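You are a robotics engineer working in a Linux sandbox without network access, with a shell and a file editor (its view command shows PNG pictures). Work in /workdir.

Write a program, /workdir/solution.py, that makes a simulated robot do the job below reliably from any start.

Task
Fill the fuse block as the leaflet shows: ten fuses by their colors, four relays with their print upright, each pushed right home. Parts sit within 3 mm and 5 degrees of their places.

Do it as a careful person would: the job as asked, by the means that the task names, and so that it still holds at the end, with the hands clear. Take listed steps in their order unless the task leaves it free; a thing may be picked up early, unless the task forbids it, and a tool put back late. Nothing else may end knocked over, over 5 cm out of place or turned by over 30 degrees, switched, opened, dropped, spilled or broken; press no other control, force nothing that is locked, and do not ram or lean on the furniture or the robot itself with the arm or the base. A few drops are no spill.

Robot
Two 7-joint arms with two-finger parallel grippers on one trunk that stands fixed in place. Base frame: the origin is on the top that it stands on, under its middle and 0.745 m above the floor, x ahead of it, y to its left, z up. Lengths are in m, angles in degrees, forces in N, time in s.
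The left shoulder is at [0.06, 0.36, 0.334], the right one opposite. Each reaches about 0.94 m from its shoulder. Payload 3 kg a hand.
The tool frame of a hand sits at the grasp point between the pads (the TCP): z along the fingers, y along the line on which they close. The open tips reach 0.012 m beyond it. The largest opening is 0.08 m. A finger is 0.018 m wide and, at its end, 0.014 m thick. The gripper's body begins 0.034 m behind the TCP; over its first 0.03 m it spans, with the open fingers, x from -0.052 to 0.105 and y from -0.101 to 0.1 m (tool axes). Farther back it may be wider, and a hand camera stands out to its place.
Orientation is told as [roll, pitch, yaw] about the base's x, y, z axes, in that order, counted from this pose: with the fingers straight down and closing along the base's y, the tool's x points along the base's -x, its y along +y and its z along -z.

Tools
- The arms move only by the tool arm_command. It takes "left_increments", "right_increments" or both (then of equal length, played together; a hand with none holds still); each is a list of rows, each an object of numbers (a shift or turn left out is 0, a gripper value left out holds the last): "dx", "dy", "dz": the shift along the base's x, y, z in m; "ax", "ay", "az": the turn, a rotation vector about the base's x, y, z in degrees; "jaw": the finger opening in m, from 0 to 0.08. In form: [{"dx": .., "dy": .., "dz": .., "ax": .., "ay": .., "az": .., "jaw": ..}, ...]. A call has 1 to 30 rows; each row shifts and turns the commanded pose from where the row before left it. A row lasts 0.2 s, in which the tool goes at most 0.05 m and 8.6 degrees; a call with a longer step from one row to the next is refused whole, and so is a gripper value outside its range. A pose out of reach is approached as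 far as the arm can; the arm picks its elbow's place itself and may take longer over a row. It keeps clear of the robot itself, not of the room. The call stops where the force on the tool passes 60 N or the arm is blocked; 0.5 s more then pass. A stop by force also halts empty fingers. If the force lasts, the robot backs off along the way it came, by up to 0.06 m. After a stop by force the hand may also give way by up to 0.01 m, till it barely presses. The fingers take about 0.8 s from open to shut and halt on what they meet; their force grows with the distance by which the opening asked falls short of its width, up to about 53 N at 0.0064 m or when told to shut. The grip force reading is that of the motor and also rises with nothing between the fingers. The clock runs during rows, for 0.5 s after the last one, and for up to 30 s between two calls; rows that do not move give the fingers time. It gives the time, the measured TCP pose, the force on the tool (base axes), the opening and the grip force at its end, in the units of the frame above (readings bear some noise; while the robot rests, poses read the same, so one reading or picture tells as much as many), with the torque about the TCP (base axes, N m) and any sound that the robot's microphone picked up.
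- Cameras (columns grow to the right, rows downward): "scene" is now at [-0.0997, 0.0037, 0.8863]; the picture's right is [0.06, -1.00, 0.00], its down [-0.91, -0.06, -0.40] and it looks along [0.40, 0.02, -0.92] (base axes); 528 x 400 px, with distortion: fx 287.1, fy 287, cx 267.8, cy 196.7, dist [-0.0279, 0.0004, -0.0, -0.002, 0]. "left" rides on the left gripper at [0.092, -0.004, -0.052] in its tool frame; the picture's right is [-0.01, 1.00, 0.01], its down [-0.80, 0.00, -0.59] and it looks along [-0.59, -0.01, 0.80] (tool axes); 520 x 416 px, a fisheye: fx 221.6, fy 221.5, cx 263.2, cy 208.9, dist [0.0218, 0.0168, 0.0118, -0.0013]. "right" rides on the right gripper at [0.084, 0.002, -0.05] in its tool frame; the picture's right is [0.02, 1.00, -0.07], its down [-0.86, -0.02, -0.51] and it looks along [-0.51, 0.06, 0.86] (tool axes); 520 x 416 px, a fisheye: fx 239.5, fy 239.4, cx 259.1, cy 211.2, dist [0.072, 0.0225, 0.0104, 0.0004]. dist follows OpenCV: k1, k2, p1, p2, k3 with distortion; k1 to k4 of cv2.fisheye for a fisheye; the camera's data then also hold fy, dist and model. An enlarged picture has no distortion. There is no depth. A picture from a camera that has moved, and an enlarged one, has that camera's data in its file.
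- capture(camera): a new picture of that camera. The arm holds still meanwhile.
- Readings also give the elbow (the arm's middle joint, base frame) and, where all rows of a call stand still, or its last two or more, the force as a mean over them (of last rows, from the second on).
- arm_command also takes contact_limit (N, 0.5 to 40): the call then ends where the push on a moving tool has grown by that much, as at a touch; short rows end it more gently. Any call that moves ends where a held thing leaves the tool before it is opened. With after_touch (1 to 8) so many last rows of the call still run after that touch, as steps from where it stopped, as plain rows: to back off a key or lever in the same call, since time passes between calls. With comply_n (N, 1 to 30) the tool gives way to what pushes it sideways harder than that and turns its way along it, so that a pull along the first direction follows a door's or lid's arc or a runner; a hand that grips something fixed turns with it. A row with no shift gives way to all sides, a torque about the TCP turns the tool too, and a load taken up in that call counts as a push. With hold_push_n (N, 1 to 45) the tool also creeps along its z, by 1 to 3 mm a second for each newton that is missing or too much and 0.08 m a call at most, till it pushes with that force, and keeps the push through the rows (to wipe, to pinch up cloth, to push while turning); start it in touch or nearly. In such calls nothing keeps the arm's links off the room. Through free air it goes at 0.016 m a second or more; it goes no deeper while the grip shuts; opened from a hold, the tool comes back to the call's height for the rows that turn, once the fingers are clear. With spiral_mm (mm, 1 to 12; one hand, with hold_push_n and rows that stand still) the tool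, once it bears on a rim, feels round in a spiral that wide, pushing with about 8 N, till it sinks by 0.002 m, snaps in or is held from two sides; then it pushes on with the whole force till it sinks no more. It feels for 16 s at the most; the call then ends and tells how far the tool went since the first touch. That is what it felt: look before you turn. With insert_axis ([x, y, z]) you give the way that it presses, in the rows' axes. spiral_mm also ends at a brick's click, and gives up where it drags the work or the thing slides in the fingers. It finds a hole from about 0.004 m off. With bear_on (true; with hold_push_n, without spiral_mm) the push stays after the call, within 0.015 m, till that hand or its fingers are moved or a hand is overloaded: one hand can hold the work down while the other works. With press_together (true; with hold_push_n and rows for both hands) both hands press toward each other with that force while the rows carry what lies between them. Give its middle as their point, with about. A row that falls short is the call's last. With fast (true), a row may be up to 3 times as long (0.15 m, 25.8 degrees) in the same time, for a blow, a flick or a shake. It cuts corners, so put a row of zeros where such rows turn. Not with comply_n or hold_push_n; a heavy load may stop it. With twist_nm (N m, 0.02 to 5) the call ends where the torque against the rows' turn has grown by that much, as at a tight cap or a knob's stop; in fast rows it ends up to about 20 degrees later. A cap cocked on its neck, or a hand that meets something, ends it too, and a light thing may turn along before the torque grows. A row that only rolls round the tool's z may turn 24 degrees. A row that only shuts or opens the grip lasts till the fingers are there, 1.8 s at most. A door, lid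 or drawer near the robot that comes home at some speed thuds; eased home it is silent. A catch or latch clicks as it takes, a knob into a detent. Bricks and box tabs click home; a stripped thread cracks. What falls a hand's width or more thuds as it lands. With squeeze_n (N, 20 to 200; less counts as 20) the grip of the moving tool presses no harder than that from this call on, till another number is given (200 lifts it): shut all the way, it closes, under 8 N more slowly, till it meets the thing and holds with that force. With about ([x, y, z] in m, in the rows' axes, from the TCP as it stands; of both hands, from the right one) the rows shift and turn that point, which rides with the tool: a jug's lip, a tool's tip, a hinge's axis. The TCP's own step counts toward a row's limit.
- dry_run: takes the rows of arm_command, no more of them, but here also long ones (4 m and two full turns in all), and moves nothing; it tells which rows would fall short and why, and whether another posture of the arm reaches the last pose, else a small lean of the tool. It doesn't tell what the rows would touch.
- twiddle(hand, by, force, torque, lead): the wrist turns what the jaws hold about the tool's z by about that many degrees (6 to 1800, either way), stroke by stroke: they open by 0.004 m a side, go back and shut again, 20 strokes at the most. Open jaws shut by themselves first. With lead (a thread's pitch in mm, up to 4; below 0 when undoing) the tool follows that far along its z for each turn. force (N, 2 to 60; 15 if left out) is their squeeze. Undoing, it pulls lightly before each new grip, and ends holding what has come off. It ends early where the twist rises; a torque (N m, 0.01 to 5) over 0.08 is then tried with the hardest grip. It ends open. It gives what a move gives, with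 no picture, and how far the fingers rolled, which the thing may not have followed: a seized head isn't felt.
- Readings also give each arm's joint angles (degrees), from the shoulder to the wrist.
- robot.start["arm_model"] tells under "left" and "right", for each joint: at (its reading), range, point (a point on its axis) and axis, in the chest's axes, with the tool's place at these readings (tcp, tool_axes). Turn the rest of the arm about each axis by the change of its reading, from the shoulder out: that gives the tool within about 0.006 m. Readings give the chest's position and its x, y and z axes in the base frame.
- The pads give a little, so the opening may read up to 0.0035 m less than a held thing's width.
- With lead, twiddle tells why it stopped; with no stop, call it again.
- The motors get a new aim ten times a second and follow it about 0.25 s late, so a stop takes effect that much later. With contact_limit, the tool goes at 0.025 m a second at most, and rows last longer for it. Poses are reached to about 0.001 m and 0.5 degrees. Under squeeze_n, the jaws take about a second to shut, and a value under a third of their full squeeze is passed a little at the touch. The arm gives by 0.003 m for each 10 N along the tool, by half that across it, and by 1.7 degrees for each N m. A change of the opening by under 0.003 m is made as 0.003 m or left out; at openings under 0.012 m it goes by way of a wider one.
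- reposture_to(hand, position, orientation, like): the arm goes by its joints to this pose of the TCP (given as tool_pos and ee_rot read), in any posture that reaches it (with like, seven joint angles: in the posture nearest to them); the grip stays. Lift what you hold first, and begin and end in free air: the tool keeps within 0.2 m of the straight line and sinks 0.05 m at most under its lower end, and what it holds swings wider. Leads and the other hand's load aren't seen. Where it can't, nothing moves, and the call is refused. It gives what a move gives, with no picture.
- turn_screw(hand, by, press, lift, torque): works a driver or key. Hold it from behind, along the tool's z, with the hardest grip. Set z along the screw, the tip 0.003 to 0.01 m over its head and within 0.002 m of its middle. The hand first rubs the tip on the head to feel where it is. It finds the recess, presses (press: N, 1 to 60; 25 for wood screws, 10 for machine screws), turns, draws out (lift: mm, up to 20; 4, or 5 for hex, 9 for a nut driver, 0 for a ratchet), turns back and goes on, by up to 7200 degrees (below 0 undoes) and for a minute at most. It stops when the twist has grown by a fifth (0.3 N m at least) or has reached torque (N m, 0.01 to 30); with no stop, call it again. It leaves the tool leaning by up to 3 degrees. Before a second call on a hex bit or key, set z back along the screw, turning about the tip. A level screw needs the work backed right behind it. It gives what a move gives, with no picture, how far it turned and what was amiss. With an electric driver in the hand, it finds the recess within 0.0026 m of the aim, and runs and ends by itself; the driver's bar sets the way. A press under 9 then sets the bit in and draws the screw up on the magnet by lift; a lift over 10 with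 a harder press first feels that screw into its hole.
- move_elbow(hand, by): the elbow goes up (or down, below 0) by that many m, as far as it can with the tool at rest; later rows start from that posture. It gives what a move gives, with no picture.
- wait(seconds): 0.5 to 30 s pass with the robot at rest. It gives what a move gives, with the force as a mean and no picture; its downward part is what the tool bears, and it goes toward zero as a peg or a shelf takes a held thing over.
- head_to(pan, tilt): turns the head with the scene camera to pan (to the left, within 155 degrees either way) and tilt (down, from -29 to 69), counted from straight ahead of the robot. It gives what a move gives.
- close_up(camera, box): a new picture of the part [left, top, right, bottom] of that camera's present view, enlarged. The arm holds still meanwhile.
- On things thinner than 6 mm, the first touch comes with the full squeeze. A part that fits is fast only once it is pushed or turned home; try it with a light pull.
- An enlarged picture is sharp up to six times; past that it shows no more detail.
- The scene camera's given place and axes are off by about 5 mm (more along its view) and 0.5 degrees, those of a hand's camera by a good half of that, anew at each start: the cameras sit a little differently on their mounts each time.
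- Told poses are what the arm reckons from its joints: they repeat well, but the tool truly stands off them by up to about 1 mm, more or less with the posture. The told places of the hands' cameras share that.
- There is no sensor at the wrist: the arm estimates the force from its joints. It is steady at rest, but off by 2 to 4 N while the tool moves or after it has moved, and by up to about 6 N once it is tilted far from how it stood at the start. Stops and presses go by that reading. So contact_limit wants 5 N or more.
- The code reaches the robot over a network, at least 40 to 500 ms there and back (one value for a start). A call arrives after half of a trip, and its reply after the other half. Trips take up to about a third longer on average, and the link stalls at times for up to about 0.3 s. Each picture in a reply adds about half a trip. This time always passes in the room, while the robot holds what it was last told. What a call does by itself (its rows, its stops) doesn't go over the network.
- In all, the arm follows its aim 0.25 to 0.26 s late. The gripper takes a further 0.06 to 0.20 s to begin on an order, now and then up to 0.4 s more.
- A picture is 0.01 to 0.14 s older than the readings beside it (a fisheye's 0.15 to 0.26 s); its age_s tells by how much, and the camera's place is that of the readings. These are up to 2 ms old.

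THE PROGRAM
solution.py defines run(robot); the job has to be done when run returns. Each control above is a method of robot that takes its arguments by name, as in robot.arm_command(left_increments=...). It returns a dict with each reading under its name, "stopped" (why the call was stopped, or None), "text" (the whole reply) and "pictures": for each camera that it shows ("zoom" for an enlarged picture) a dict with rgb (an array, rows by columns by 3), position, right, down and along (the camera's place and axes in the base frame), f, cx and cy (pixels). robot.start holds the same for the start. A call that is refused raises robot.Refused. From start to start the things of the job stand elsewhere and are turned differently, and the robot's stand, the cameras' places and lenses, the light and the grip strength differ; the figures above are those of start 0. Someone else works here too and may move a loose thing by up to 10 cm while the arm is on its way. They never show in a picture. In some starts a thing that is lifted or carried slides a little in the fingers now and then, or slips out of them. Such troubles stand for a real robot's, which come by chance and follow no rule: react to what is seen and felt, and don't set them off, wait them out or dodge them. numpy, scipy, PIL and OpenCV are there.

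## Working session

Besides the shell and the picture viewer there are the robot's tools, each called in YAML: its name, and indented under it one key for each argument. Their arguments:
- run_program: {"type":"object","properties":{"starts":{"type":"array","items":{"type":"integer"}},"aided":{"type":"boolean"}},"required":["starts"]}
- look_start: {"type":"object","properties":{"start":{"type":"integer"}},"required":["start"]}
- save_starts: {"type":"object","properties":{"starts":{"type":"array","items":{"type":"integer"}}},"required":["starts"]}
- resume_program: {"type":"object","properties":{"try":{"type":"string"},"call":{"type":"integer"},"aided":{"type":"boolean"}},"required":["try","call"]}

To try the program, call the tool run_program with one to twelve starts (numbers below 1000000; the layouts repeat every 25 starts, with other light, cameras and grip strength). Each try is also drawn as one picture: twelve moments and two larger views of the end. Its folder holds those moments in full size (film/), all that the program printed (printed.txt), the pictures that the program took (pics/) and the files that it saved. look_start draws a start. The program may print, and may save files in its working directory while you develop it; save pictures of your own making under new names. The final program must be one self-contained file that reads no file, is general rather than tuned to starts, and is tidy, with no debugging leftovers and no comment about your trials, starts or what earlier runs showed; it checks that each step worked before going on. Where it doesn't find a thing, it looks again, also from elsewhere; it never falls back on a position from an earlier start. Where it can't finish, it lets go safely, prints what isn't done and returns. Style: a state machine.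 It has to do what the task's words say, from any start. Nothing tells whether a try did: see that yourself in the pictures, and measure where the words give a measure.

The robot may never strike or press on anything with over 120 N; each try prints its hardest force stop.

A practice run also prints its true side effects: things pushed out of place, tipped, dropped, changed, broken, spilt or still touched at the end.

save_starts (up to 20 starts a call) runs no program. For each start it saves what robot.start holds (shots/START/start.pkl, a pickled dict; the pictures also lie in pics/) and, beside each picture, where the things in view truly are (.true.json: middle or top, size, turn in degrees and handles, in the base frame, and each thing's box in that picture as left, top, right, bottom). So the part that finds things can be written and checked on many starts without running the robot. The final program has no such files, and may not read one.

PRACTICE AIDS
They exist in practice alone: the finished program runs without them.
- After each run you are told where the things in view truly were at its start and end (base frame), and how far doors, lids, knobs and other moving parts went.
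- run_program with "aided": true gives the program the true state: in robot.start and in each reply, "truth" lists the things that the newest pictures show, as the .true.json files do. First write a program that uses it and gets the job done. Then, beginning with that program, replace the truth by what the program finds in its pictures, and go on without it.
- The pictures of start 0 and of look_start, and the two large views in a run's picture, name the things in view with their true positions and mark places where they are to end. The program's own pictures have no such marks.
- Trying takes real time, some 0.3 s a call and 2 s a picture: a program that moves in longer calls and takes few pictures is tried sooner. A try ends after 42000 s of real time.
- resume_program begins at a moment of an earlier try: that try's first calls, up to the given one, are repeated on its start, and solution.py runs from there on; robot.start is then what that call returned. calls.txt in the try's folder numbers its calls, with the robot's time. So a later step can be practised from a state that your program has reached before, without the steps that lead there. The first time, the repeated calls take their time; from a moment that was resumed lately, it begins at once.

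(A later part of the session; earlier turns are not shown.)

```bash
cd /workdir/dev; cat src/j_job.py
```

```text
# ---------------------------------------------------------------- the job

class State(Enum):
    FIND_LEAFLETS = auto()
    FIND_BLOCK = auto()
    READ_LEAFLET = auto()
    SURVEY = auto()
    CHOOSE = auto()
    DRAG = auto()
    PICK = auto()
    LAY = auto()
    HAND_OVER = auto()
    INSERT = auto()
    PRESS = auto()
    INSPECT = auto()
    RECOVER = auto()
    FINISH = auto()
    END = auto()


MOST_LOOKS, MOST_TRIES, MOST_PRESSES, MOST_TROUBLES = 4, 12, 3, 60


class Job:
    """The state machine. Each state is the method of that name, and returns the next state."""

    def __init__(self, robot):
        self.rig = Rig(robot)
        self.sheets = []
        self.scene = self.eyes = self.planner = None
        self.seat = self.aim_seat = self.part = self.plan = self.holder = self.grip = None
        self.only_moving = False
        self.looks = self.troubles = 0

    def run(self):
        state = State.FIND_LEAFLETS
        while state is not State.END:
            log('==', state.name, self.seat or '')  # DEV
            try:
                state = getattr(self, state.name.lower())()
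            except Trouble as trouble:
                print(f"{state.name}: {trouble}")
                log('TROUBLE', state.name, trouble)  # DEV
                state = self.after_trouble(state)

    def after_trouble(self, state):
        self.troubles += 1
        if state in (State.FIND_LEAFLETS, State.FIND_BLOCK, State.READ_LEAFLET):
            self.looks += 1
            return state if self.looks < 2 * MOST_LOOKS else State.FINISH
        return State.RECOVER if self.troubles < MOST_TROUBLES else State.FINISH

    def find_leaflets(self):
        """Look ahead from near the robot. The leaflets, and the wall behind them, bound the room to work in."""
        rig, pictures = self.rig, []
        for hand in HANDS:
            raised = rig.pose(hand).shifted(UP * (0.38 - rig.pose(hand).p[2]))
            rig.slide(hand, raised)
            rig.slide(hand, raised.shifted(EX * min(0, 0.44 - raised.p[0])))
        rig.obstacles, rig.floor = TRUNK + [wall(0.56), Box(Pose([0.85, 0, 0.14]), np.array([0.37, 1.5, 0.16]))], 0.2
        for hand in HANDS:
            rig.park(OTHER[hand])
            rig.travel(hand, Pose([0.4, SIDE[hand] * (0.2, 0.3, 0.12)[self.looks % 3], 0.42], hand_axes(0, -25)))
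            pictures.append(rig.capture(hand))
        self.sheets = sorted(spot_sheets(pictures, -0.005), key=lambda sheet: sheet.pose.p[1])
        if len(self.sheets) < (2 if self.looks < 2 else 1):
            raise Trouble("the leaflets weren't found")
        back = max(sheet.pose.p[0] for sheet in self.sheets) + 0.15
        rig.obstacles, rig.floor = TRUNK + [sheet.box for sheet in self.sheets] + [wall(back)], TRAVEL_HEIGHT
        self.looks = 0
        return State.FIND_BLOCK

    def find_block(self):
        """Find the block, and calibrate both cameras on its slots."""
        rig, sightings = self.rig, []
        places = [sheet.pose.p[1] + shift for sheet in self.sheets for shift in (-0.05, -0.2, 0.1)]
        eye = np.array([0.38, places[self.looks % len(places)], 0.45])
        rig.park("left")
        rig.view("right", eye, eye - UP, 0)
        block = spot_block(rig.capture("right"))
        picture = rig.zoom("right", block.at(BLOCK_MIDDLE * [1, 1, 0] + grid((-0.19, 0.19), (-0.13, 0.13), [0])))
        block, slots, _ = match_slots(picture, block, 0.07)
        if len(slots) < 10:
            raise Trouble("the block wasn't found")
        for hand in ("right", "left"):
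            rig.park(OTHER[hand])
            centre, whites = block.at(SLOT_MIDDLES.mean(0)), []
            for azimuth, tilt, yaw, distance in ((90, 40, 0, 0.2), (-90, 40, 0, 0.2), (0, 0, 0, 0.42),
                                                 (180, 25, 90, 0.2), (180, 15, 160, 0.25)):
                with suppress(NoWay):
                    rig.view(hand, orbit(centre, azimuth, tilt, distance), centre, -SIDE[hand] * yaw)
                    picture = rig.zoom(hand, block.at(SLOT_MIDDLES * 1.15))
                    _, slots, pixels = match_slots(picture, block)
                    if len(slots) >= 20:
                        sightings.append((picture, slots, pixels))
                        whites.append(white_of_print(picture, block))
            if len(whites) < 2:
                raise Trouble(f"the {hand} camera doesn't make out the block's slots")
            rig.mount[hand].white = np.mean(whites, 0)
            block, misfit = calibrate(sightings, block, list(rig.mount.values()))
            log('CAL', len(whites), block.pose.p.round(4), block.table, block.scale, misfit, [(m.error.p.round(4), rotvec(m.error.R).round(2)) for m in rig.mount.values()])  # DEV
            if misfit > MM:
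                raise Trouble("the views of the block don't agree")
        self.scene = Scene(block, self.sheets)
        self.eyes, self.planner, self.looks = Eyes(rig, self.scene), Planner(rig, self.scene), 0
        return State.READ_LEAFLET

    def read_leaflet(self):
        rig = self.rig
        sheets = sorted(self.sheets, key=lambda sheet: abs(sheet.pose.p[1] - self.scene.block.pose.p[1]))
        sheet = sheets[self.looks // 3 % len(sheets)]
        hand = "right" if sheet.pose.p[1] < 0 else "left"
        eye = sheet.part(0, 0, 1, 1).mean(0) + 0.36 * unit(sheet.pose.R @ [(0, 0.3, -0.3)[self.looks % 3], 0, 1] + 0.3 * UP)
        rig.park(OTHER[hand])
        rig.view(hand, eye, sheet.part(0, 0, 1, 0.4).mean(0), heading(sheet.pose.R[:, 0]) + 90)
        seats = read_plan(rig.zoom(hand, sheet.part(*PLAN_PANEL)), sheet)
        self.scene.seats, self.looks = read_steps(rig.zoom(hand, sheet.part(0, 0, 1.05, 1)), sheet, seats), 0
        log('SEATS', [(str(s)[:8], s.step) for s in self.scene.seats])  # DEV
        return State.SURVEY

    def survey(self):
        self.eyes.survey(self.looks)
        self.looks += 1
        if len(self.scene.matches()) < sum(not seat.filled for seat in self.scene.seats) and self.looks < MOST_LOOKS:
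            return State.SURVEY
        self.looks = 0
        return State.CHOOSE

    def choose(self):
        """Take the next seat in the leaflet's order, and find a way to get its part."""
        matches = self.scene.matches()
        self.seat = next((seat for seat in self.scene.seats if seat in matches and seat.tries < MOST_TRIES), None)
        if not self.seat:
            return State.INSPECT
        self.seat.tries += 1
        wanted = self.part = matches[self.seat]
        self.plan, self.only_moving = self.planner.pick(wanted, wanted.pose, self.seat), False
        if self.plan.cost < 3 or self.plan.cost < self.planner.pick(wanted, wanted.pose).cost + 2.5:
            return State.PICK
        self.only_moving = True
        for part in sorted(self.scene.parts, key=lambda part: part.pose.gap(wanted.pose)[0]):
            if part.pose.gap(wanted.pose)[0] < 0.08:
                self.part, self.plan = part, self.planner.pick(part, part.pose)
                if self.plan.cost < 8:
                    return State.PICK
                if drag := self.planner.drag(part, self.scene.seat_for(part)):
                    self.plan = drag
                    return State.DRAG
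                if self.plan:
                    return State.PICK
        self.seat.tries += 3
        raise Trouble(f"there is no way to get the part for {self.seat}")

    def go_above(self, plan):
        self.rig.park(OTHER[plan.hand])
        self.rig.travel(plan.hand, entry(plan.hand, plan.tool), plan.posture)
        self.rig.move(plan.hand, above(plan.tool), jaw=None if self.holder else plan.opening)

    def go_to_part(self):
        """Go above the chosen part and check that it is still there. Returns the plan's tool pose, corrected."""
        planned = self.part.pose
        self.planner.failed.append(self.plan)
        self.go_above(self.plan)
        if not self.eyes.confirm(self.plan.hand, self.part):
            self.scene.parts.remove(self.part)
            raise Trouble(f"the {self.part.shape.name} isn't where it was seen")
        return self.part.pose @ planned.inverse() @ self.plan.tool

    def lower(self, hand, tool, careful=0.045):
        """Go straight down, the last part by feel. Returns how far short of the pose the hand stopped."""
        if self.rig.pose(hand).p[2] > tool.p[2] + careful:
            self.rig.move(hand, tool.shifted(careful * UP), 0.02)
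        self.rig.slide(hand, tool, 4 * MM, contact_limit=9)
        return self.rig.pose(hand).p[2] - tool.p[2]

    def rise(self, hand):
        pose = self.rig.aim[hand]
        self.rig.move(hand, above(pose), 0.015)
        if entry(hand, pose).gap(above(pose))[0] > MM:
            self.rig.move(hand, entry(hand, pose))

    def holds(self, hand, grip):
        return abs(self.rig.opening(hand) + MM - grip_width(self.part.shape, grip)) < 3.5 * MM

    def look_again(self, pose):
        """After a part was moved to about pose: see how it lies now."""
        self.planner.failed.clear()
        part = self.eyes.study(self.part.shape, pose)
        if not part or part.score < 0.45:
            return State.SURVEY
        self.scene.parts.append(part)
        return State.CHOOSE

    def drag(self):
        rig, hand = self.rig, self.plan.hand
        tool = self.go_to_part()
        if not 1.5 * MM < self.lower(hand, tool.shifted(-6 * MM * UP)) < 9 * MM:
            raise Trouble(f"the fingertips didn't land on the {self.part.shape.name}")
        self.scene.parts.remove(self.part)
        rig.slide(hand, rig.aim[hand].shifted(self.plan.shift), 3 * MM, hold_push_n=8, insert_axis=[0, 0, -1])
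        self.rise(hand)
        return self.look_again(self.plan.goal)

    def pick(self):
        rig, hand, grip = self.rig, self.plan.hand, self.plan.grip
        tool = self.go_to_part()
        if self.lower(hand, tool) > 1.5 * MM:
            raise Trouble("the hand met something on its way down")
        rig.jaw(hand, 0)
        self.aim_seat = self.scene.seat_for(self.part)
        self.scene.parts.remove(self.part)
        if not self.holds(hand, grip):
            raise Trouble(f"the fingers missed the {self.part.shape.name}")
        self.holder, self.grip = hand, grip
        self.rise(hand)
        self.look_at_grip()
        return State.LAY if self.only_moving else self.onward()

    def onward(self):
        return {"insert": State.INSERT, "give": State.HAND_OVER, "move": State.LAY}[grip_use(self.part.shape, self.grip)]

    def look_at_grip(self, hands=None):
        """See how the part sits in the fingers, and which way up its print is."""
        part, tool = self.part, self.rig.pose(self.holder)
        if not self.holds(self.holder, self.grip):
            raise Trouble(f"the {part.shape.name} has left the fingers")
        middle = (tool @ self.grip.inverse()).backed(5 * MM).p
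        pictures = [self.eyes.close_up(hand, middle, 0.045) for hand in hands or [self.holder]]
        self.grip = self.eyes.grip_seen(self.holder, part.shape, self.grip, pictures)
        if part.shape.name == "relay" and (upright := upright_print(pictures, part.shape, tool @ self.grip.inverse())):
            self.grip, part.print_read = upright.inverse() @ tool, True

    def lay(self):
        hand = self.holder
        plan = self.planner.laying(hand, self.grip, self.part, self.aim_seat)
        if not plan:
            raise Trouble(f"there is no place to lay the {self.part.shape.name}")
        self.planner.failed.append(plan)
        self.go_above(plan)
        if self.lower(hand, plan.tool, 0.035) > 7 * MM:
            raise Trouble("something lies where the part was to go")
        self.rig.jaw(hand, plan.opening)
        self.holder = None
        self.rise(hand)
        return self.look_again(plan.goal)

    def hand_over(self):
        """The other hand takes the part by its top. The hands meet in a V."""
        rig, shape, giver, taker = self.rig, self.part.shape, self.holder, OTHER[self.holder]
        lean = 45 + np.degrees(np.arcsin(np.clip(self.grip.R[2, 2], -1, 1))) / 2
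        meeting = Pose(MEETING_PLACE, hand_axes(-90 * SIDE[taker], -lean))
        rig.travel(giver, meeting @ taking_grip(shape, self.grip).inverse() @ self.grip)
        rig.travel(taker, meeting.backed(0.09))
        rig.move(taker, meeting.backed(0.035), jaw=0.045)
        self.look_at_grip(HANDS)
        if grip_use(shape, self.grip) != "give":
            raise Trouble(f"the {shape.name} has slid in the fingers")
        grip = taking_grip(shape, self.grip)
        tool = rig.pose(giver) @ self.grip.inverse() @ grip
        rig.move(taker, tool.backed(0.02), 0.01)
        rig.slide(taker, tool, 4 * MM, contact_limit=10)
        if rig.pose(taker).gap(tool)[0] > 3 * MM:
            raise Trouble("the hands met too soon")
        rig.jaw(taker, 0)
        if not self.holds(taker, grip):
            raise Trouble(f"the {taker} hand missed the {shape.name}")
        self.holder, self.grip = taker, grip
        rig.jaw(giver, 0.045)
        rig.move(giver, rig.aim[giver].backed(0.09))
        return State.INSERT

    def insert(self):
        rig, hand, part = self.rig, self.holder, self.part
        plan = self.planner.insertion(hand, self.grip, self.seat, part)
        if not plan or (part.shape.name == "relay" and not part.print_read):
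            return State.LAY
        self.go_above(plan)
        pins = part.shape.pin_length
        for _ in range(3):
            rig.move(hand, (plan.goal @ self.grip).shifted((pins + 0.03) * UP), 0.015)
            self.look_at_grip()
            if grip_use(part.shape, self.grip) != "insert":
                raise Trouble(f"the {part.shape.name} has slid in the fingers")
            tool = plan.goal @ self.grip
            if self.lower(hand, tool.shifted((pins + 2 * MM) * UP)) > 2 * MM:
                raise Trouble(f"something is in the way over {self.seat}")
            rig.slide(hand, rig.aim[hand], hold_push_n=45, spiral_mm=4, insert_axis=[0, 0, -1])
            if not rig.snapped() and rig.pose(hand).p[2] - tool.p[2] < pins - 4 * MM:
                rig.push(hand)
            log('INSERTED', rig.snapped(), ((rig.pose(hand).p - tool.p) @ tool.R / MM).round(1))  # DEV
            if rig.snapped() or rig.pose(hand).p[2] - tool.p[2] < pins / 2:
                break
        else:
            raise Trouble(f"the {part.shape.name} won't go into its seat")
        snapped = rig.snapped()
        rig.jaw(hand, plan.opening)
        self.holder, self.seat.filled = None, True
        self.planner.forget()
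        self.rise(hand)
        return State.CHOOSE if snapped else State.PRESS

    def press(self):
        """Press a part right home with the shut fingertips."""
        self.seat.presses += 1
        plan = self.planner.pressing(self.seat)
        if not plan:
            raise Trouble(f"{self.seat} can't be reached")
        self.go_above(plan)
        self.lower(plan.hand, plan.tool)
        self.rig.push(plan.hand)
        self.rise(plan.hand)
        return State.INSPECT

    def inspect(self):
        """Look whether each part that was put in is there and right home."""
        scene, proud = self.scene, []
        for side in (-1, 1):
            seats = [seat for seat in scene.seats if seat.filled and SEATS[seat.kind][seat.number][0] * side > 0]
            pictures = self.eyes.views_of(scene.block.at([0.056 * side, 0.028, 0.03]), reach=0.09) if seats else []
            for seat in seats:
                height = self.eyes.standing_out(seat, pictures)
                seat.filled, seat.home = height is not None, height is not None and height < 1.5 * MM
                if not seat.filled:
                    raise Trouble(f"{seat} isn't in its seat")
                if not seat.home and seat.presses < MOST_PRESSES:
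                    proud.append(seat)
        if proud:
            self.seat = proud[0]
            return State.PRESS
        return State.CHOOSE if any(seat.tries < MOST_TRIES for seat in scene.matches()) else State.FINISH

    def recover(self):
        """Get both hands up and apart. A part that is still held is laid down; then the table is looked over anew."""
        rig = self.rig
        if self.holder and not self.holds(self.holder, self.grip):
            self.holder = None
        for hand in sorted(HANDS, key=lambda hand: hand == self.holder):
            rig.aim[hand] = rig.pose(hand)
            if hand != self.holder and rig.now[hand + "_finger_force"] > 10:
                rig.jaw(hand, min(rig.opening(hand) + 8 * MM, 0.08))
            if hand != self.holder and rig.pose(hand).gap(rig.pose(OTHER[hand]))[0] < 0.1:
                rig.move(hand, rig.aim[hand].backed(0.07))
            self.rise(hand)
        return State.LAY if self.holder else State.SURVEY

    def finish(self):
        """Let go, clear the hands and tell what isn't done."""
        rig = self.rig
        with suppress(Trouble):
            if self.holder:
                self.lower(self.holder, Pose([*rig.pose(self.holder).p[:2], 0], rig.pose(self.holder).R), 0.12)
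                rig.jaw(self.holder, 0.05)
        for hand in HANDS:
            with suppress(Trouble):
                self.rise(hand)
                rig.park(hand)
        if not self.scene or not self.scene.seats:
            print("Not done: nothing was put in, as the block or its leaflet wasn't made out.")
        elif missing := [str(seat) for seat in self.scene.seats if not seat.home]:
            print("Not done:", "; ".join(missing))
        else:
            print("Done: all fuses and relays are right home.")
        return State.END


def run(robot):
    Job(robot).run()
```

```bash
cd /workdir; cat dev/lib.py dev/ins.py dev/fake.py dev/refus.py dev/v.py; ls runs; nproc; free -g; df -h /workdir
```

```text
from v import *
import time,sys
for _f in sorted(glob.glob('/workdir/dev/src/*.py')): exec(compile(open(_f).read(),_f,'exec'))
np.set_printoptions(precision=4,suppress=True,linewidth=200)
class M0:
    def __init__(s): s.error=Pose()
def pics(run):
    R=recs(run); ms={h:M0() for h in HANDS}
    for h in HANDS: ms[h].error=Pose(*R[-1]['err'][h])
    out=[]
    for r,f in zip(R,sorted(glob.glob(f'/workdir/runs/{run}/p[0-9]*.pkl'))):
        p=Picture(r['pic'],ms[r['hand']]); p.rec=r; p.n=int(f[-8:-4]); out.append(p)
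        h=r['hand']; ro,pi,ya=r['now'][h+'_ee_rot']; p.tool=Pose(r['now'][h+'_tool_pos'],hand_axes(ya,pi,ro)); p.opening=r['now'][h+'_opening']
    return out,ms
def data(r):
    P,ms=pics(r); w=pickle.load(open(f'/workdir/runs/{r}/world.pkl','rb'))
    c=w.get('recal')
    if c:
        for h in HANDS: ms[h].error=Pose(*c[3][h])
    else: c=w['block']
    w['blk']=Block(Pose(c[0],c[1]),c[2]); w['P']={p.n:p for p in P}
    w['shs']=[Sheet(Pose(p,R),size,sc) for p,R,size,sc in w['sheets']]
    for h in HANDS:
        o=[]
        for n,sl,px in w.get('seen',[]):
            p=w['P'][n]
            if p.rec['hand']==h: c=p.sample(w['blk'].at(plane(Pose(),span(0.108,0.0005),span(0.008,0.0005)-0.025))).reshape(-1,3); c=c[c.max(1)<245].mean(0); o.append(c/c.mean())
        ms[h].white=np.mean(o,0) if o else np.ones(3)
    return w
RUNS=['012_start%d'%s for s in (0,1,2,3,5,6,7,8,9,10,11)]+['013_start%d'%s for s in (29,12,13,14,15,16,17,18,19,20,21,22)]
COL=['yellow']*3+['green']*2+['orange']*2+['red']+['blue']*2+['brown','white','white','blue']
def draw(p,shape,pose,size=200,reach=0.033,screens=()):
    uv=p.pixels(pose.p); r=np.linalg.norm(p.pixels(pose.p+reach*p.pose.R[:,0])-uv); k=size/(2*r)
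    im=cv2.warpAffine(p.rgb,np.array([[k,0,size/2-k*uv[0]],[0,k,size/2-k*uv[1]]]),(size,size))
    for u,wt in zip(p.pixels(pose(shape.points)),shape.weights(pose,p.pose.p,screens)):
        if wt>0: cv2.circle(im,tuple(int(round(v)) for v in (u-uv)*k+size/2),1,(0,255,255),-1)
    return im
def text(im,s,y=12):
    im=np.ascontiguousarray(im); cv2.putText(im,s,(2,y),0,0.4,(0,0,0),3); cv2.putText(im,s,(2,y),0,0.4,(255,255,255),1); return im
from lib import *
import re
def inserts(r):
    P,ms=pics(r); P={p.n:p for p in P}; L=open(f'../runs/{r}/log.txt').read().split('\n'); out=[]
    for i,l in enumerate(L):
        if l.startswith('CAL'): m=re.match(r'CAL \d+ \[(.*?)\] (\S+) (\S+)',l); bp=np.array(m[1].split(),float); sc=float(m[3])
        if l.startswith('== INSERT'): kind,num=l.split()[2:4]
        if 'close_up' in l: n=int(l.split()[0][1:])
        if l.startswith('INSERTED True'):
            m=re.match(r'\s+#\d+ [\d.]+ (\w+) ([lr]) (\[.*?\]) (\[.*?\])',L[i+1]); ro,pi,ya=eval(m[4]); tool=Pose(eval(m[3]),hand_axes(ya,pi,ro))
            out.append(dict(kind=kind,num=int(num)-1,pic=P[n],tool=tool,bp=bp,sc=sc,h=m[2]))
    return out
if __name__=='__main__':
  ims=[]
  for r,yaw in (('014_start0',7.0),('014_start7',-4.2)):
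    for d in inserts(r):
        sh=(fuse_shape if d['kind']=='fuse' else relay_shape)(d['sc']); b=Block(Pose(d['bp'],turn(UP,yaw-90)),d['sc']); p=d['pic']
        home=Pose(b.at(SEATS[d['kind']][d['num']])+sh.half[2]*UP,b.pose.R); g=p.tool@d['tool'].inverse()@home
        f=Fitter([p],g.p,0.05); q=max((f.fit(sh,g,(2,.5,2,.6,4,.6),p.tool.R,count=300) for _ in range(3)),key=lambda q:f.score(sh,q))
        ray=unit(g.p-p.pose.p); e=(q.p-g.p)/MM
        print(d['kind'],d['h'],'ray %.1f perp %.1f y %.1f'%(e@ray,e@np.cross(p.tool.R[:,1],ray),e@p.tool.R[:,1]),'pitch in tool %.1f'%np.degrees(q.R[:,2]@p.tool.R[:,0]),'%.2f'%f.score(sh,q))
        if d['kind']=='fuse': ims.append(p.sample(plane(Pose(q.p+np.sign(q.R[:,0]@-ray)*q.R[:,0]*sh.half[0],q.R[:,[1,2,0]]),span(.02,.0001),-span(.025,.0001))))
  tile([(255*(i/255)**.6) for i in ims[::5]],4)
from lib import *
class FakeRobot:
    def __init__(s,r): s.start=pickle.load(open(f'/workdir/runs/{r}/start.pkl','rb'))
def wall(x): return Box(Pose([x+0.5,0,0.5]),np.array([0.5,2,1]))
res=pickle.load(open('res0.pkl','rb'))+pickle.load(open('res1.pkl','rb'))
def setup(r):
    w=data(r); b=w['blk']; rig=Rig(FakeRobot(r)); sc=Scene(b,w['shs']); ps=[w['P'][n] for n in w['marks']['survey'] if w['P'][n].k is None]
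    rig.obstacles=TRUNK+[s.box for s in w['shs']]+[wall(max(s.pose.p[0] for s in w['shs'])+0.15)]
    low=[0.03,b.pose.p[1]-0.45]; high=[0.6,b.pose.p[1]+0.65]
    s=min(w['shs'],key=lambda s:s.pose.p[1]); a,c=[w['P'][n] for n in w['marks']['leaf']]; sc.seats=read_steps(a,s,read_plan(c,s))
    sc.racks=find_racks(ps,low,high,b)
    for x in res:
        if x['r']==r:
            sh=sc.shapes[x['t']['name'].split()[-1]]; q=Pose(*x['q']); L=[w['P'][n] for n in w['marks']['look'][x['i']]]
            if sh.name=='relay': q=upright_print(L,sh,q) or q
            sc.parts.append(Part(sh,q,x['s2'],Fitter(L,q.p).colour(sh,q))); sc.parts[-1].name=x['t']['colour']
    sc.clutter,sc.spots=map_table(ps,low,high,b.table,sc.obstacles())
    return w,rig,sc,Planner(rig,sc)
if __name__=='__main__':
  for r in RUNS[int(sys.argv[1])::2]:
    w,rig,sc,pl=setup(r); o=[]; t=time.time()
    for seat in sc.seats:
        ps=[p for p in sc.parts if p.shape.name==seat.kind]
        if not ps: continue
        p=min(ps,key=lambda p:colour_gap(p.colour,seat.colour))
        a=pl.pick(p,p.pose,seat); tag='%.1f'%a.cost
        if a.cost>4:
            a=pl.pick(p,p.pose); tag+='/M%.1f'%a.cost
            if not a: a=pl.drag(p,seat); tag+='/D%.1f(%.2f,%.2f)'%(a.cost,*p.pose.p[:2])
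        o.append(tag.replace('inf','-')[5:] if 'D' in tag else 'M' if 'M' in tag else '.'); sc.parts.remove(p); seat.filled=True
    print(r[9:],'%ds'%(time.time()-t),*o)
from fake import *
import re
seen=set(); ok=[]
for r in sys.argv[1:]:
    rig=Rig(FakeRobot('012_start0')); J={h:rig.parked[h] for h in HANDS}
    for l in open(f'../runs/{r}/log.txt'):
        m=re.match(r'\s+#\d+ [\d.]+ (\w+) ([lr]) (\[.*?\]) (\[.*?\]) \S+ \[.*?\] (\[.*?\])',l)
        if m:
            h='left' if m[2]=='l' else 'right'; q=np.array(eval(m[5]),float)
            if m[1]=='repos': ok.append(np.r_[q,abs(q-J[h]).max()])
            J[h]=q
        elif 'REFUSED' in l and 'like' in l:
            d=eval(l[l.index('{'):]); q=np.array(d['like']); h=min(HANDS,key=lambda h:np.linalg.norm(rig.chain[h].tools(q)[0][0]-d['position']))
            key=(h,*np.round(np.array(d['position'])/.03),*np.round(J[h]/60))
            if key in seen: continue
            seen.add(key); ch=rig.chain[h]; Q=np.linspace(J[h],q,21); tips=ch.tools(Q)[0]; B=ch.balls(Q); mate=rig.chain[OTHER[h]]
            print(h[0],J[h].astype(int).tolist(),q.astype(int).tolist(),d['position'],'own %.3f mate %.3f'%(ch.own_gap(B).min(),ball_gap(B,ch.radius,mate.balls(J[OTHER[h]]),mate.radius).min()))
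print(np.percentile(ok,[0,1,99,100],axis=0).round(), ch.low, ch.high)
import pickle,cv2,numpy as np
def tile(ims,cols,out='/workdir/dev/t.png',labels=None):
    ims=[np.ascontiguousarray(i if i.ndim==3 else np.repeat(i[...,None],3,2)).astype(np.uint8) for i in ims]
    H=max(i.shape[0] for i in ims);W=max(i.shape[1] for i in ims)
    rows=-(-len(ims)//cols); M=np.zeros((rows*H,cols*W,3),np.uint8)
    for k,i in enumerate(ims):
        r,c=divmod(k,cols); M[r*H:r*H+i.shape[0],c*W:c*W+i.shape[1]]=i[:,:,::-1]
        if labels: cv2.putText(M,str(labels[k]),(c*W+3,r*H+14),0,0.45,(0,255,255),1)
    cv2.imwrite(out,M)
def load(r): return pickle.load(open(f'/workdir/runs/{r}/saved.pkl','rb'))
import glob
def recs(r): return [pickle.load(open(f,'rb')) for f in sorted(glob.glob(f'/workdir/runs/{r}/p[0-9]*.pkl'))]
003_start0
004_start0
004_start13
004_start17
004_start25
004_start3
004_start50
005_start0
006_start0
007_start0
008_start0
009_start0
010_start3
011_start0
011_start1
011_start17
012_start0
012_start1
012_start10
012_start11
012_start2
012_start3
012_start4
012_start5
012_start6
012_start7
012_start8
012_start9
013_start12
013_start13
013_start14
013_start15
013_start16
013_start17
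013_start18
013_start19
013_start20
013_start21
013_start22
013_start29
014_start0
014_start7
2
               total        used        free      shared  buff/cache   available
Mem:               3           0           2           0           1           3
Swap:              0           0           0
Filesystem      Size  Used Avail Use% Mounted on
/dev/vda        252G  5.7G   76G   8% /
```

```bash
cd /workdir; ls runs/014_start0 | grep -v '^p0' | head -20; ls runs/014_start0/film | head -20; grep -c . runs/014_start0/log.txt; grep -E 'TROUBLE' runs/014_start0/log.txt | sort | uniq -c; grep -E 'TROUBLE' runs/014_start7/log.txt | sort | uniq -c
```

```text
calls.txt
film
film.png
log.txt
p1003.pkl
p1018.pkl
p1020.pkl
p1022.pkl
p1028.pkl
p1034.pkl
p1040.pkl
p1041.pkl
p1052.pkl
p1062.pkl
p1068.pkl
p1081.pkl
p1084.pkl
p1086.pkl
p1092.pkl
p1097.pkl
00_0s.png
01_51s.png
02_123s.png
03_200s.png
04_325s.png
05_522s.png
06_810s.png
07_997s.png
08_1229s.png
09_1515s.png
10_1971s.png
11_2403s.png
2207
      1 TROUBLE DRAG the left hand fell short: None
      1 TROUBLE DRAG the right hand fell short: None
      3 TROUBLE INSERT reposture_to was refused: it found no way there; nothing moved
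      1 TROUBLE INSERT the left hand fell short: None
      1 TROUBLE LAY reposture_to was refused: it found no way there; nothing moved
      2 TROUBLE PICK reposture_to was refused: it found no way there; nothing moved
      2 TROUBLE PRESS the right hand fell short: stopped in row 2 (right hand): the force on the tool passed its limit at 60 N (the readings are from after the stop); the commanded pose is now the measured one
     21 TROUBLE HAND_OVER reposture_to was refused: it found no way there; nothing moved
      1 TROUBLE HAND_OVER the left arm stopped on its way: stopped (left hand): the held thing left the tool; the commanded pose is now the measured one
      2 TROUBLE INSERT reposture_to was refused: it found no way there; nothing moved
      2 TROUBLE INSERT the left hand fell short: None
      1 TROUBLE INSERT the right hand fell short: None
      1 TROUBLE LAY the right arm stopped on its way: stopped (right hand): the held thing left the tool; the commanded pose is now the measured one
      8 TROUBLE PICK reposture_to was refused: it found no way there; nothing moved
      3 TROUBLE PICK the left hand fell short: None
      1 TROUBLE PICK the right hand fell short: stopped in row 8 (right hand): the held thing left the tool; the commanded pose is now the measured one
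      1 TROUBLE PRESS the left hand fell short: None
```

View /workdir/start0/pics/000_scene.png

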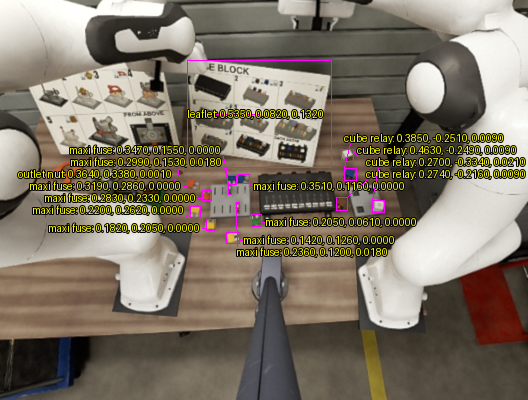

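```bash
cd /workdir/dev; python refus.py 014_start0 014_start7 2>&1 | tail -40; grep -n -B6 "TROUBLE PICK the left hand fell short" ../runs/014_start7/log.txt | cut -c1-260 | head -30
```

```text
l [38, 5, 18, 90, -5, 47, -22] [62, 47, 9, 78, -8, 54, -25] [0.318, -0.328, 0.124] own 0.334 mate 0.074
r [48, 0, 0, 150, 102, 27, -134] [50, 2, 0, 152, 0, 24, 43] [0.33, -0.036, 0.124] own 0.211 mate 0.259
r [49, -1, 1, 150, 100, 23, -130] [44, -2, 0, 159, 0, 22, 37] [0.337, -0.092, 0.124] own 0.175 mate 0.289
l [47, 0, 0, 149, 95, 30, -131] [71, 23, -10, 120, 7, 36, 62] [0.344, -0.149, 0.124] own 0.164 mate 0.167
r [-37, 48, 103, 153, -60, 49, -110] [-52, 67, 94, 170, -80, 70, -153] [0.169, -0.107, 0.125] own 0.049 mate 0.140
l [41, 17, 8, 91, 22, 93, 41] [73, 33, -2, 98, -15, 74, 16] [0.292, -0.169, 0.141] own 0.333 mate 0.051
l [32, 7, 16, 102, -18, 63, -28] [49, 57, 33, 70, -22, 51, -45] [0.284, -0.385, 0.126] own 0.330 mate 0.072
l [19, -3, 24, 108, 20, 56, -66] [56, 51, 19, 79, 12, 36, -68] [0.28, -0.392, 0.127] own 0.331 mate 0.078
l [49, 11, 1, 107, -3, 29, -30] [56, 51, 19, 79, 12, 36, -68] [0.28, -0.392, 0.127] own 0.331 mate 0.078
l [21, 7, 32, 100, -31, 58, 0] [48, 58, 33, 70, -23, 51, -46] [0.284, -0.385, 0.126] own 0.329 mate 0.074
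l [20, 2, 34, 110, -3, 69, -47] [48, 58, 33, 70, -23, 51, -46] [0.284, -0.385, 0.126] own 0.329 mate 0.071
r [48, 0, 0, 150, 98, 28, -133] [41, -1, 0, 157, 0, 23, 46] [0.353, -0.099, 0.124] own 0.183 mate 0.299
r [48, 0, 0, 149, 95, 28, -130] [34, -6, 1, 164, 0, 21, 40] [0.349, -0.152, 0.124] own 0.146 mate 0.316
r [70, 20, -23, 127, 14, 34, 97] [48, -1, -3, 152, 102, 30, -138] [0.35, -0.024, 0.16] own 0.204 mate 0.229
r [47, 18, 0, 129, 0, 32, 76] [48, 0, -2, 152, 104, 29, -139] [0.35, -0.02, 0.156] own 0.206 mate 0.241
r [0, -42, -42, 83, 45, 76, -3] [-16, -61, -66, 67, 59, 79, -9] [-0.32, -0.707, 0.901] own 0.343 mate 0.450
r [43, 7, 29, 147, -8, 26, 79] [48, 0, -3, 152, 103, 31, -139] [0.35, -0.023, 0.159] own 0.205 mate 0.109
r [38, 3, 33, 152, -4, 24, 74] [48, 0, -2, 152, 103, 30, -139] [0.35, -0.023, 0.159] own 0.184 mate 0.132
r [14, 3, 56, 153, -6, 24, 46] [48, -1, -3, 152, 104, 30, -140] [0.349, -0.024, 0.16] own 0.157 mate 0.134
r [56, 1, 14, 154, -1, 24, 42] [48, -1, -3, 152, 103, 30, -139] [0.35, -0.024, 0.161] own 0.194 mate 0.142
[[-118.  -80.  -42.   39.  -69.   13. -188.    6.]
 [ -42.  -58.  -17.   79.  -43.   23. -139.   12.]
 [  79.   37.   75.  169.   98.  103.   76.  118.]
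 [ 129.   59.  119.  171.  111.  163.   97.  196.]] [-164.  -99. -164.    6. -164.  -33. -209.] [164.  99. 164. 174. 164. 179. 119.]
503-   #376 545.1 repos l [0.5196, -0.0841, 0.3934] [16.5, -19.4, -101.4] 0.08 [-1.0, -0.2, 1.4] [20, 2, 22, 114, 9, 39, -61] dq 10 
504-   #377 547.3 repos l [0.28, -0.3911, 0.1266] [0.0, -27.0, -125.4] 0.08 [0.2, 1.1, 3.2] [54, 51, 21, 79, 10, 36, -67] dq 2 
505-   #378 550.6 arm_c l [0.2203, -0.3832, 0.1267] [0.0, -26.9, -125.7] 0.039 [-1.5, 0.5, 1.4] [33, 64, 54, 86, -40, 36, -35]  
506-   #379 close_up left [159, 65, 346, 249]
507-CONFIRM 0.69 [0.2 0.3 0. ]
508-   #380 551.6 arm_c l [0.2204, -0.3835, 0.1208] [0.0, -26.9, -125.7] 0.039 [-1.7, 0.9, 1.5] [33, 64, 54, 86, -40, 36, -35]  ["left hand out of reach, approached as far as the arm can: row 1 (row 1: the arm would meet the robot's body; short by 0.014 m and 
509:TROUBLE PICK the left hand fell short: None
--
706-   #520 748.8 repos l [0.3376, -0.1266, 0.3254] [7.0, -7.1, -120.2] 0.008 [0.1, 1.6, 1.0] [22, -2, 36, 124, 5, 47, -63] dq 4 
707-   #521 751.1 repos l [0.2801, -0.3918, 0.1274] [0.2, -27.0, -126.0] 0.008 [-1.8, 0.4, 2.9] [55, 51, 21, 79, 10, 36, -67] dq 2 
708-   #522 753.4 arm_c l [0.2203, -0.3831, 0.1276] [0.0, -26.8, -125.7] 0.039 [0.0, 0.4, 1.5] [33, 63, 54, 86, -39, 36, -35]  
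709-   #523 close_up left [160, 66, 346, 248]
710-CONFIRM 0.67 [-0.   0.5  0. ]
711-   #524 754.4 arm_c l [0.2205, -0.3835, 0.1192] [-0.1, -26.8, -126.2] 0.039 [-1.2, 0.7, 3.1] [33, 64, 54, 85, -39, 36, -36]  ["left hand out of reach, approached as far as the arm can: row 1 (row 1: the arm would meet the robot's body; short by 0.012 m and
712:TROUBLE PICK the left hand fell short: None
--
1185-   #864 1269.1 repos l [0.4606, -0.0274, 0.3411] [-6.9, -10.7, -94.2] 0.039 [-1.7, 0.9, 2.6] [12, 1, 27, 116, 13, 62, -60] dq 1 
1186-   #865 1271.3 repos l [0.2798, -0.3917, 0.1269] [0.2, -27.0, -126.1] 0.039 [-1.3, 1.0, 2.4] [54, 52, 21, 79, 10, 36, -67] dq 2 
1187-   #866 1273.4 arm_c l [0.2207, -0.3827, 0.1276] [0.4, -27.0, -126.0] 0.039 [-0.9, -0.3, 1.5] [32, 64, 54, 86, -40, 36, -35]  
1188-   #867 close_up left [159, 65, 345, 247]
1189-CONFIRM 0.66 [-0.6  0.1  0. ]
1190-   #868 1274.4 arm_c l [0.2208, -0.3823, 0.1193] [-0.1, -27.1, -125.8] 0.039 [-2.0, 1.3, 2.4] [33, 64, 54, 86, -40, 36, -35]  ["left hand out of reach, approached as far as the arm can: row 1 (row 1: the arm would meet the robot's body; short by 0.012 m a
1191:TROUBLE PICK the left hand fell short: None
```

```bash
cd /workdir/dev; grep -n -B7 "TROUBLE INSERT the .* hand fell short" ../runs/014_start*/log.txt | cut -c14-280 | head -50
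```

```text
tart0/log.txt-1099-  GRIP 0.58 [-0.1 -0.4 -0.3] [ 0.2 -0.3 -0.6] 
tart0/log.txt-1100-   #838 1167.0 arm_c l [0.3384, -0.0933, 0.072] [0.1, -1.2, -173.3] 0.0273 [1.7, 0.5, 1.3] [50, 24, 7, 130, -4, 26, -112]  ['stops so far: 1, the hardest at 62 N']
tart0/log.txt-1101-   #839 1170.3 arm_c l [0.3392, -0.0926, 0.0623] [-0.6, -1.9, -173.4] 0.0273 [0.3, -1.2, 1.6] [49, 25, 7, 129, -4, 26, -112]  ['the left tool went since the first touch: [0.0007, 0.0003, -0.0069]', 'stops so far: 1, the hardest at 62 N', 'stopped i
tart0/log.txt-1102-   #840 1173.3 arm_c l [0.3391, -0.0927, 0.0597] [-0.7, -1.7, -173.4] 0.0273 [-11.1, 15.0, 45.4] [49, 26, 7, 129, -5, 26, -112]  ['heard: snap', 'stops so far: 1, the hardest at 62 N']
tart0/log.txt-1103-INSERTED True [ 1.1 -0.1 -1.5]
tart0/log.txt-1104-   #841 1174.8 arm_c l [0.339, -0.0926, 0.0597] [-0.7, -1.7, -173.5] 0.0342 [0.8, -1.4, 0.3] [49, 26, 7, 129, -5, 26, -112]  ['stops so far: 1, the hardest at 62 N']
tart0/log.txt-1105-   #842 1176.4 arm_c l [0.3388, -0.0928, 0.1067] [-0.7, -2.1, -173.5] 0.0342 [0.8, -0.8, -0.2] [47, 19, 10, 130, -3, 32, -113]  ['stops so far: 1, the hardest at 62 N']
tart0/log.txt:1106:TROUBLE INSERT the left hand fell short: None

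tart7/log.txt-2380-  GRIP 0.65 [-3.6  0.   1.9] [-0.2 34.7  1. ] 
tart7/log.txt-2381-   #1711 2590.7 arm_c r [0.3015, -0.053, 0.0741] [-0.7, -2.5, 86.0] 0.0268 [-1.9, -1.1, -0.8] [49, 8, 2, 158, 2, 10, -36]  
tart7/log.txt-2382-   #1712 2595.9 arm_c r [0.3012, -0.0506, 0.0643] [-0.8, -3.0, 86.1] 0.0268 [-2.4, -1.3, 4.5] [48, 11, 3, 158, 3, 7, -37]  ['the right tool went since the first touch: [-0.0004, 0.0024, -0.0065]', 'stopped in row 1 (right hand): it sank and bears a
tart7/log.txt-2383-   #1713 2598.9 arm_c r [0.3015, -0.0492, 0.0583] [-0.8, -3.1, 86.2] 0.0268 [-9.4, -7.2, 45.0] [48, 12, 3, 157, 3, 6, -37]  ['heard: snap']
tart7/log.txt-2384-INSERTED True [-3.7  0.   2. ]
tart7/log.txt-2385-   #1714 2600.6 arm_c r [0.3014, -0.0492, 0.0583] [-0.8, -3.1, 86.1] 0.0338 [-2.3, 0.3, -1.4] [48, 12, 3, 157, 2, 6, -36]  
tart7/log.txt-2386-   #1715 2602.2 arm_c r [0.301, -0.0506, 0.1099] [-0.8, -3.1, 86.1] 0.0338 [-0.8, 0.4, -2.0] [47, 1, 4, 159, 3, 16, -37]  
tart7/log.txt:2387:TROUBLE INSERT the right hand fell short: None

tart7/log.txt-2619-  GRIP 0.86 [-0.8  0.  -0.5] [0.6 1.9 0.8] 
tart7/log.txt-2620-   #1889 2872.7 arm_c l [0.2903, -0.1933, 0.0764] [0.8, -1.5, -93.8] 0.0268 [0.8, 0.8, 2.5] [66, 30, 0, 117, 0, 30, -25]  
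tart7/log.txt-2621-   #1890 2876.3 arm_c l [0.2908, -0.1958, 0.062] [0.5, -0.4, -93.3] 0.0268 [-0.4, 0.1, 2.5] [66, 33, 0, 115, -1, 30, -24]  ['the left tool went since the first touch: [0.0006, -0.0022, -0.0103]', 'stopped in row 1 (left hand): it sank and bears aga
tart7/log.txt-2622-   #1891 2879.3 arm_c l [0.2909, -0.1963, 0.0601] [0.6, -0.5, -93.5] 0.0268 [-8.8, 22.3, 44.3] [66, 33, 0, 115, -1, 30, -24]  ['heard: snap']
tart7/log.txt-2623-INSERTED True [-3.6  1.   2.5]
tart7/log.txt-2624-   #1892 2880.9 arm_c l [0.2909, -0.1963, 0.0602] [0.6, -0.6, -93.6] 0.0338 [-0.3, 0.9, 2.0] [66, 33, 1, 115, -1, 30, -24]  
tart7/log.txt-2625-   #1893 2882.6 arm_c l [0.2904, -0.1959, 0.1052] [0.5, -0.5, -93.1] 0.0338 [-0.1, 1.8, 1.1] [65, 27, 1, 116, -1, 35, -24]  
tart7/log.txt:2626:TROUBLE INSERT the left hand fell short: None

tart7/log.txt-3353-  GRIP 0.78 [ 0.2 -0.2 -0.7] [-0.2  0.3 -0.3] *
tart7/log.txt-3354-  GRIP 0.77 [ 0.  -0.2 -0.6] [-0.5  0.9 -0.7] 
tart7/log.txt-3355-   #2404 3698.1 arm_c l [0.2956, -0.1284, 0.072] [0.1, -2.7, -94.6] 0.027 [0.4, 0.5, 3.2] [63, 24, 0, 130, 2, 23, -33]  
tart7/log.txt-3356-   #2405 3701.8 arm_c l [0.2952, -0.1306, 0.0565] [0.0, -2.3, -95.4] 0.027 [2.0, -5.0, -5.9] [63, 27, 0, 128, 2, 22, -33]  ['the left tool went since the first touch: [-0.0003, -0.0019, -0.0118]', 'heard: snap', 'stopped in row 1 (left hand): it sa
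tart7/log.txt-3357-INSERTED True [-2.  -0.2  1.9]
tart7/log.txt-3358-   #2406 3703.7 arm_c l [0.2952, -0.1306, 0.0564] [0.0, -2.3, -95.4] 0.034 [0.4, 0.4, 3.4] [63, 27, 0, 128, 2, 22, -33]  
tart7/log.txt-3359-   #2407 3705.3 arm_c l [0.2955, -0.1303, 0.1288] [0.0, -2.3, -95.4] 0.034 [0.6, 0.6, 0.7] [62, 17, 1, 130, 1, 30, -32]  
tart7/log.txt:3360:TROUBLE INSERT the left hand fell short: None
```

```bash
cd /workdir; cat runs/*/log.txt runs/*/printed.txt 2>/dev/null | grep -oE "row [0-9]+: [a-z' A-Z,]+" | sed -E 's/row [0-9]+: //' | sort | uniq -c; grep -h -E "would meet" runs/0{05,06,07,08,09,10,11}*/log.txt runs/0{05,06,07,08,09,10,11}*/printed.txt 2>/dev/null | cut -c1-330 | head -20
```

```text
      1 joint 
      9 the arm would meet the robot's body
   #37 dry left hand would fall short: row 18, 19, 20, 21, 22, 23, 24, 25, 26, 27, 28, 29, 30 (row 18: the arm would meet the robot's body; short by 0.004 m and 0.0 degrees; no clear posture reaches the last pose from here)
   #39 dry left hand would fall short: row 19, 20, 21, 22, 23, 24, 25, 26, 27, 28, 29, 30 (row 19: the arm would meet the robot's body; short by 0.005 m and 0.0 degrees; no clear posture reaches the last pose from here)
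{'stopped': None, 'text': "left hand would fall short: row 2 (row 2: the arm would meet the robot's body; short by 0.238 m and 0.0 degrees; no clear posture reaches the last pose from here)", 'left hand would fall short': "row 2 (row 2: the arm would meet the robot's body; short by 0.238 m and 0.0 degrees; no clear posture reach
left hand would fall short: row 2 (row 2: the arm would meet the robot's body; short by 0.295 m and 0.0 degrees; no clear posture reaches the last pose from here)
left hand would fall short: row 2 (row 2: the arm would meet the robot's body; short by 0.0 m and 167.0 degrees; another posture of the arm reaches the last pose)
```

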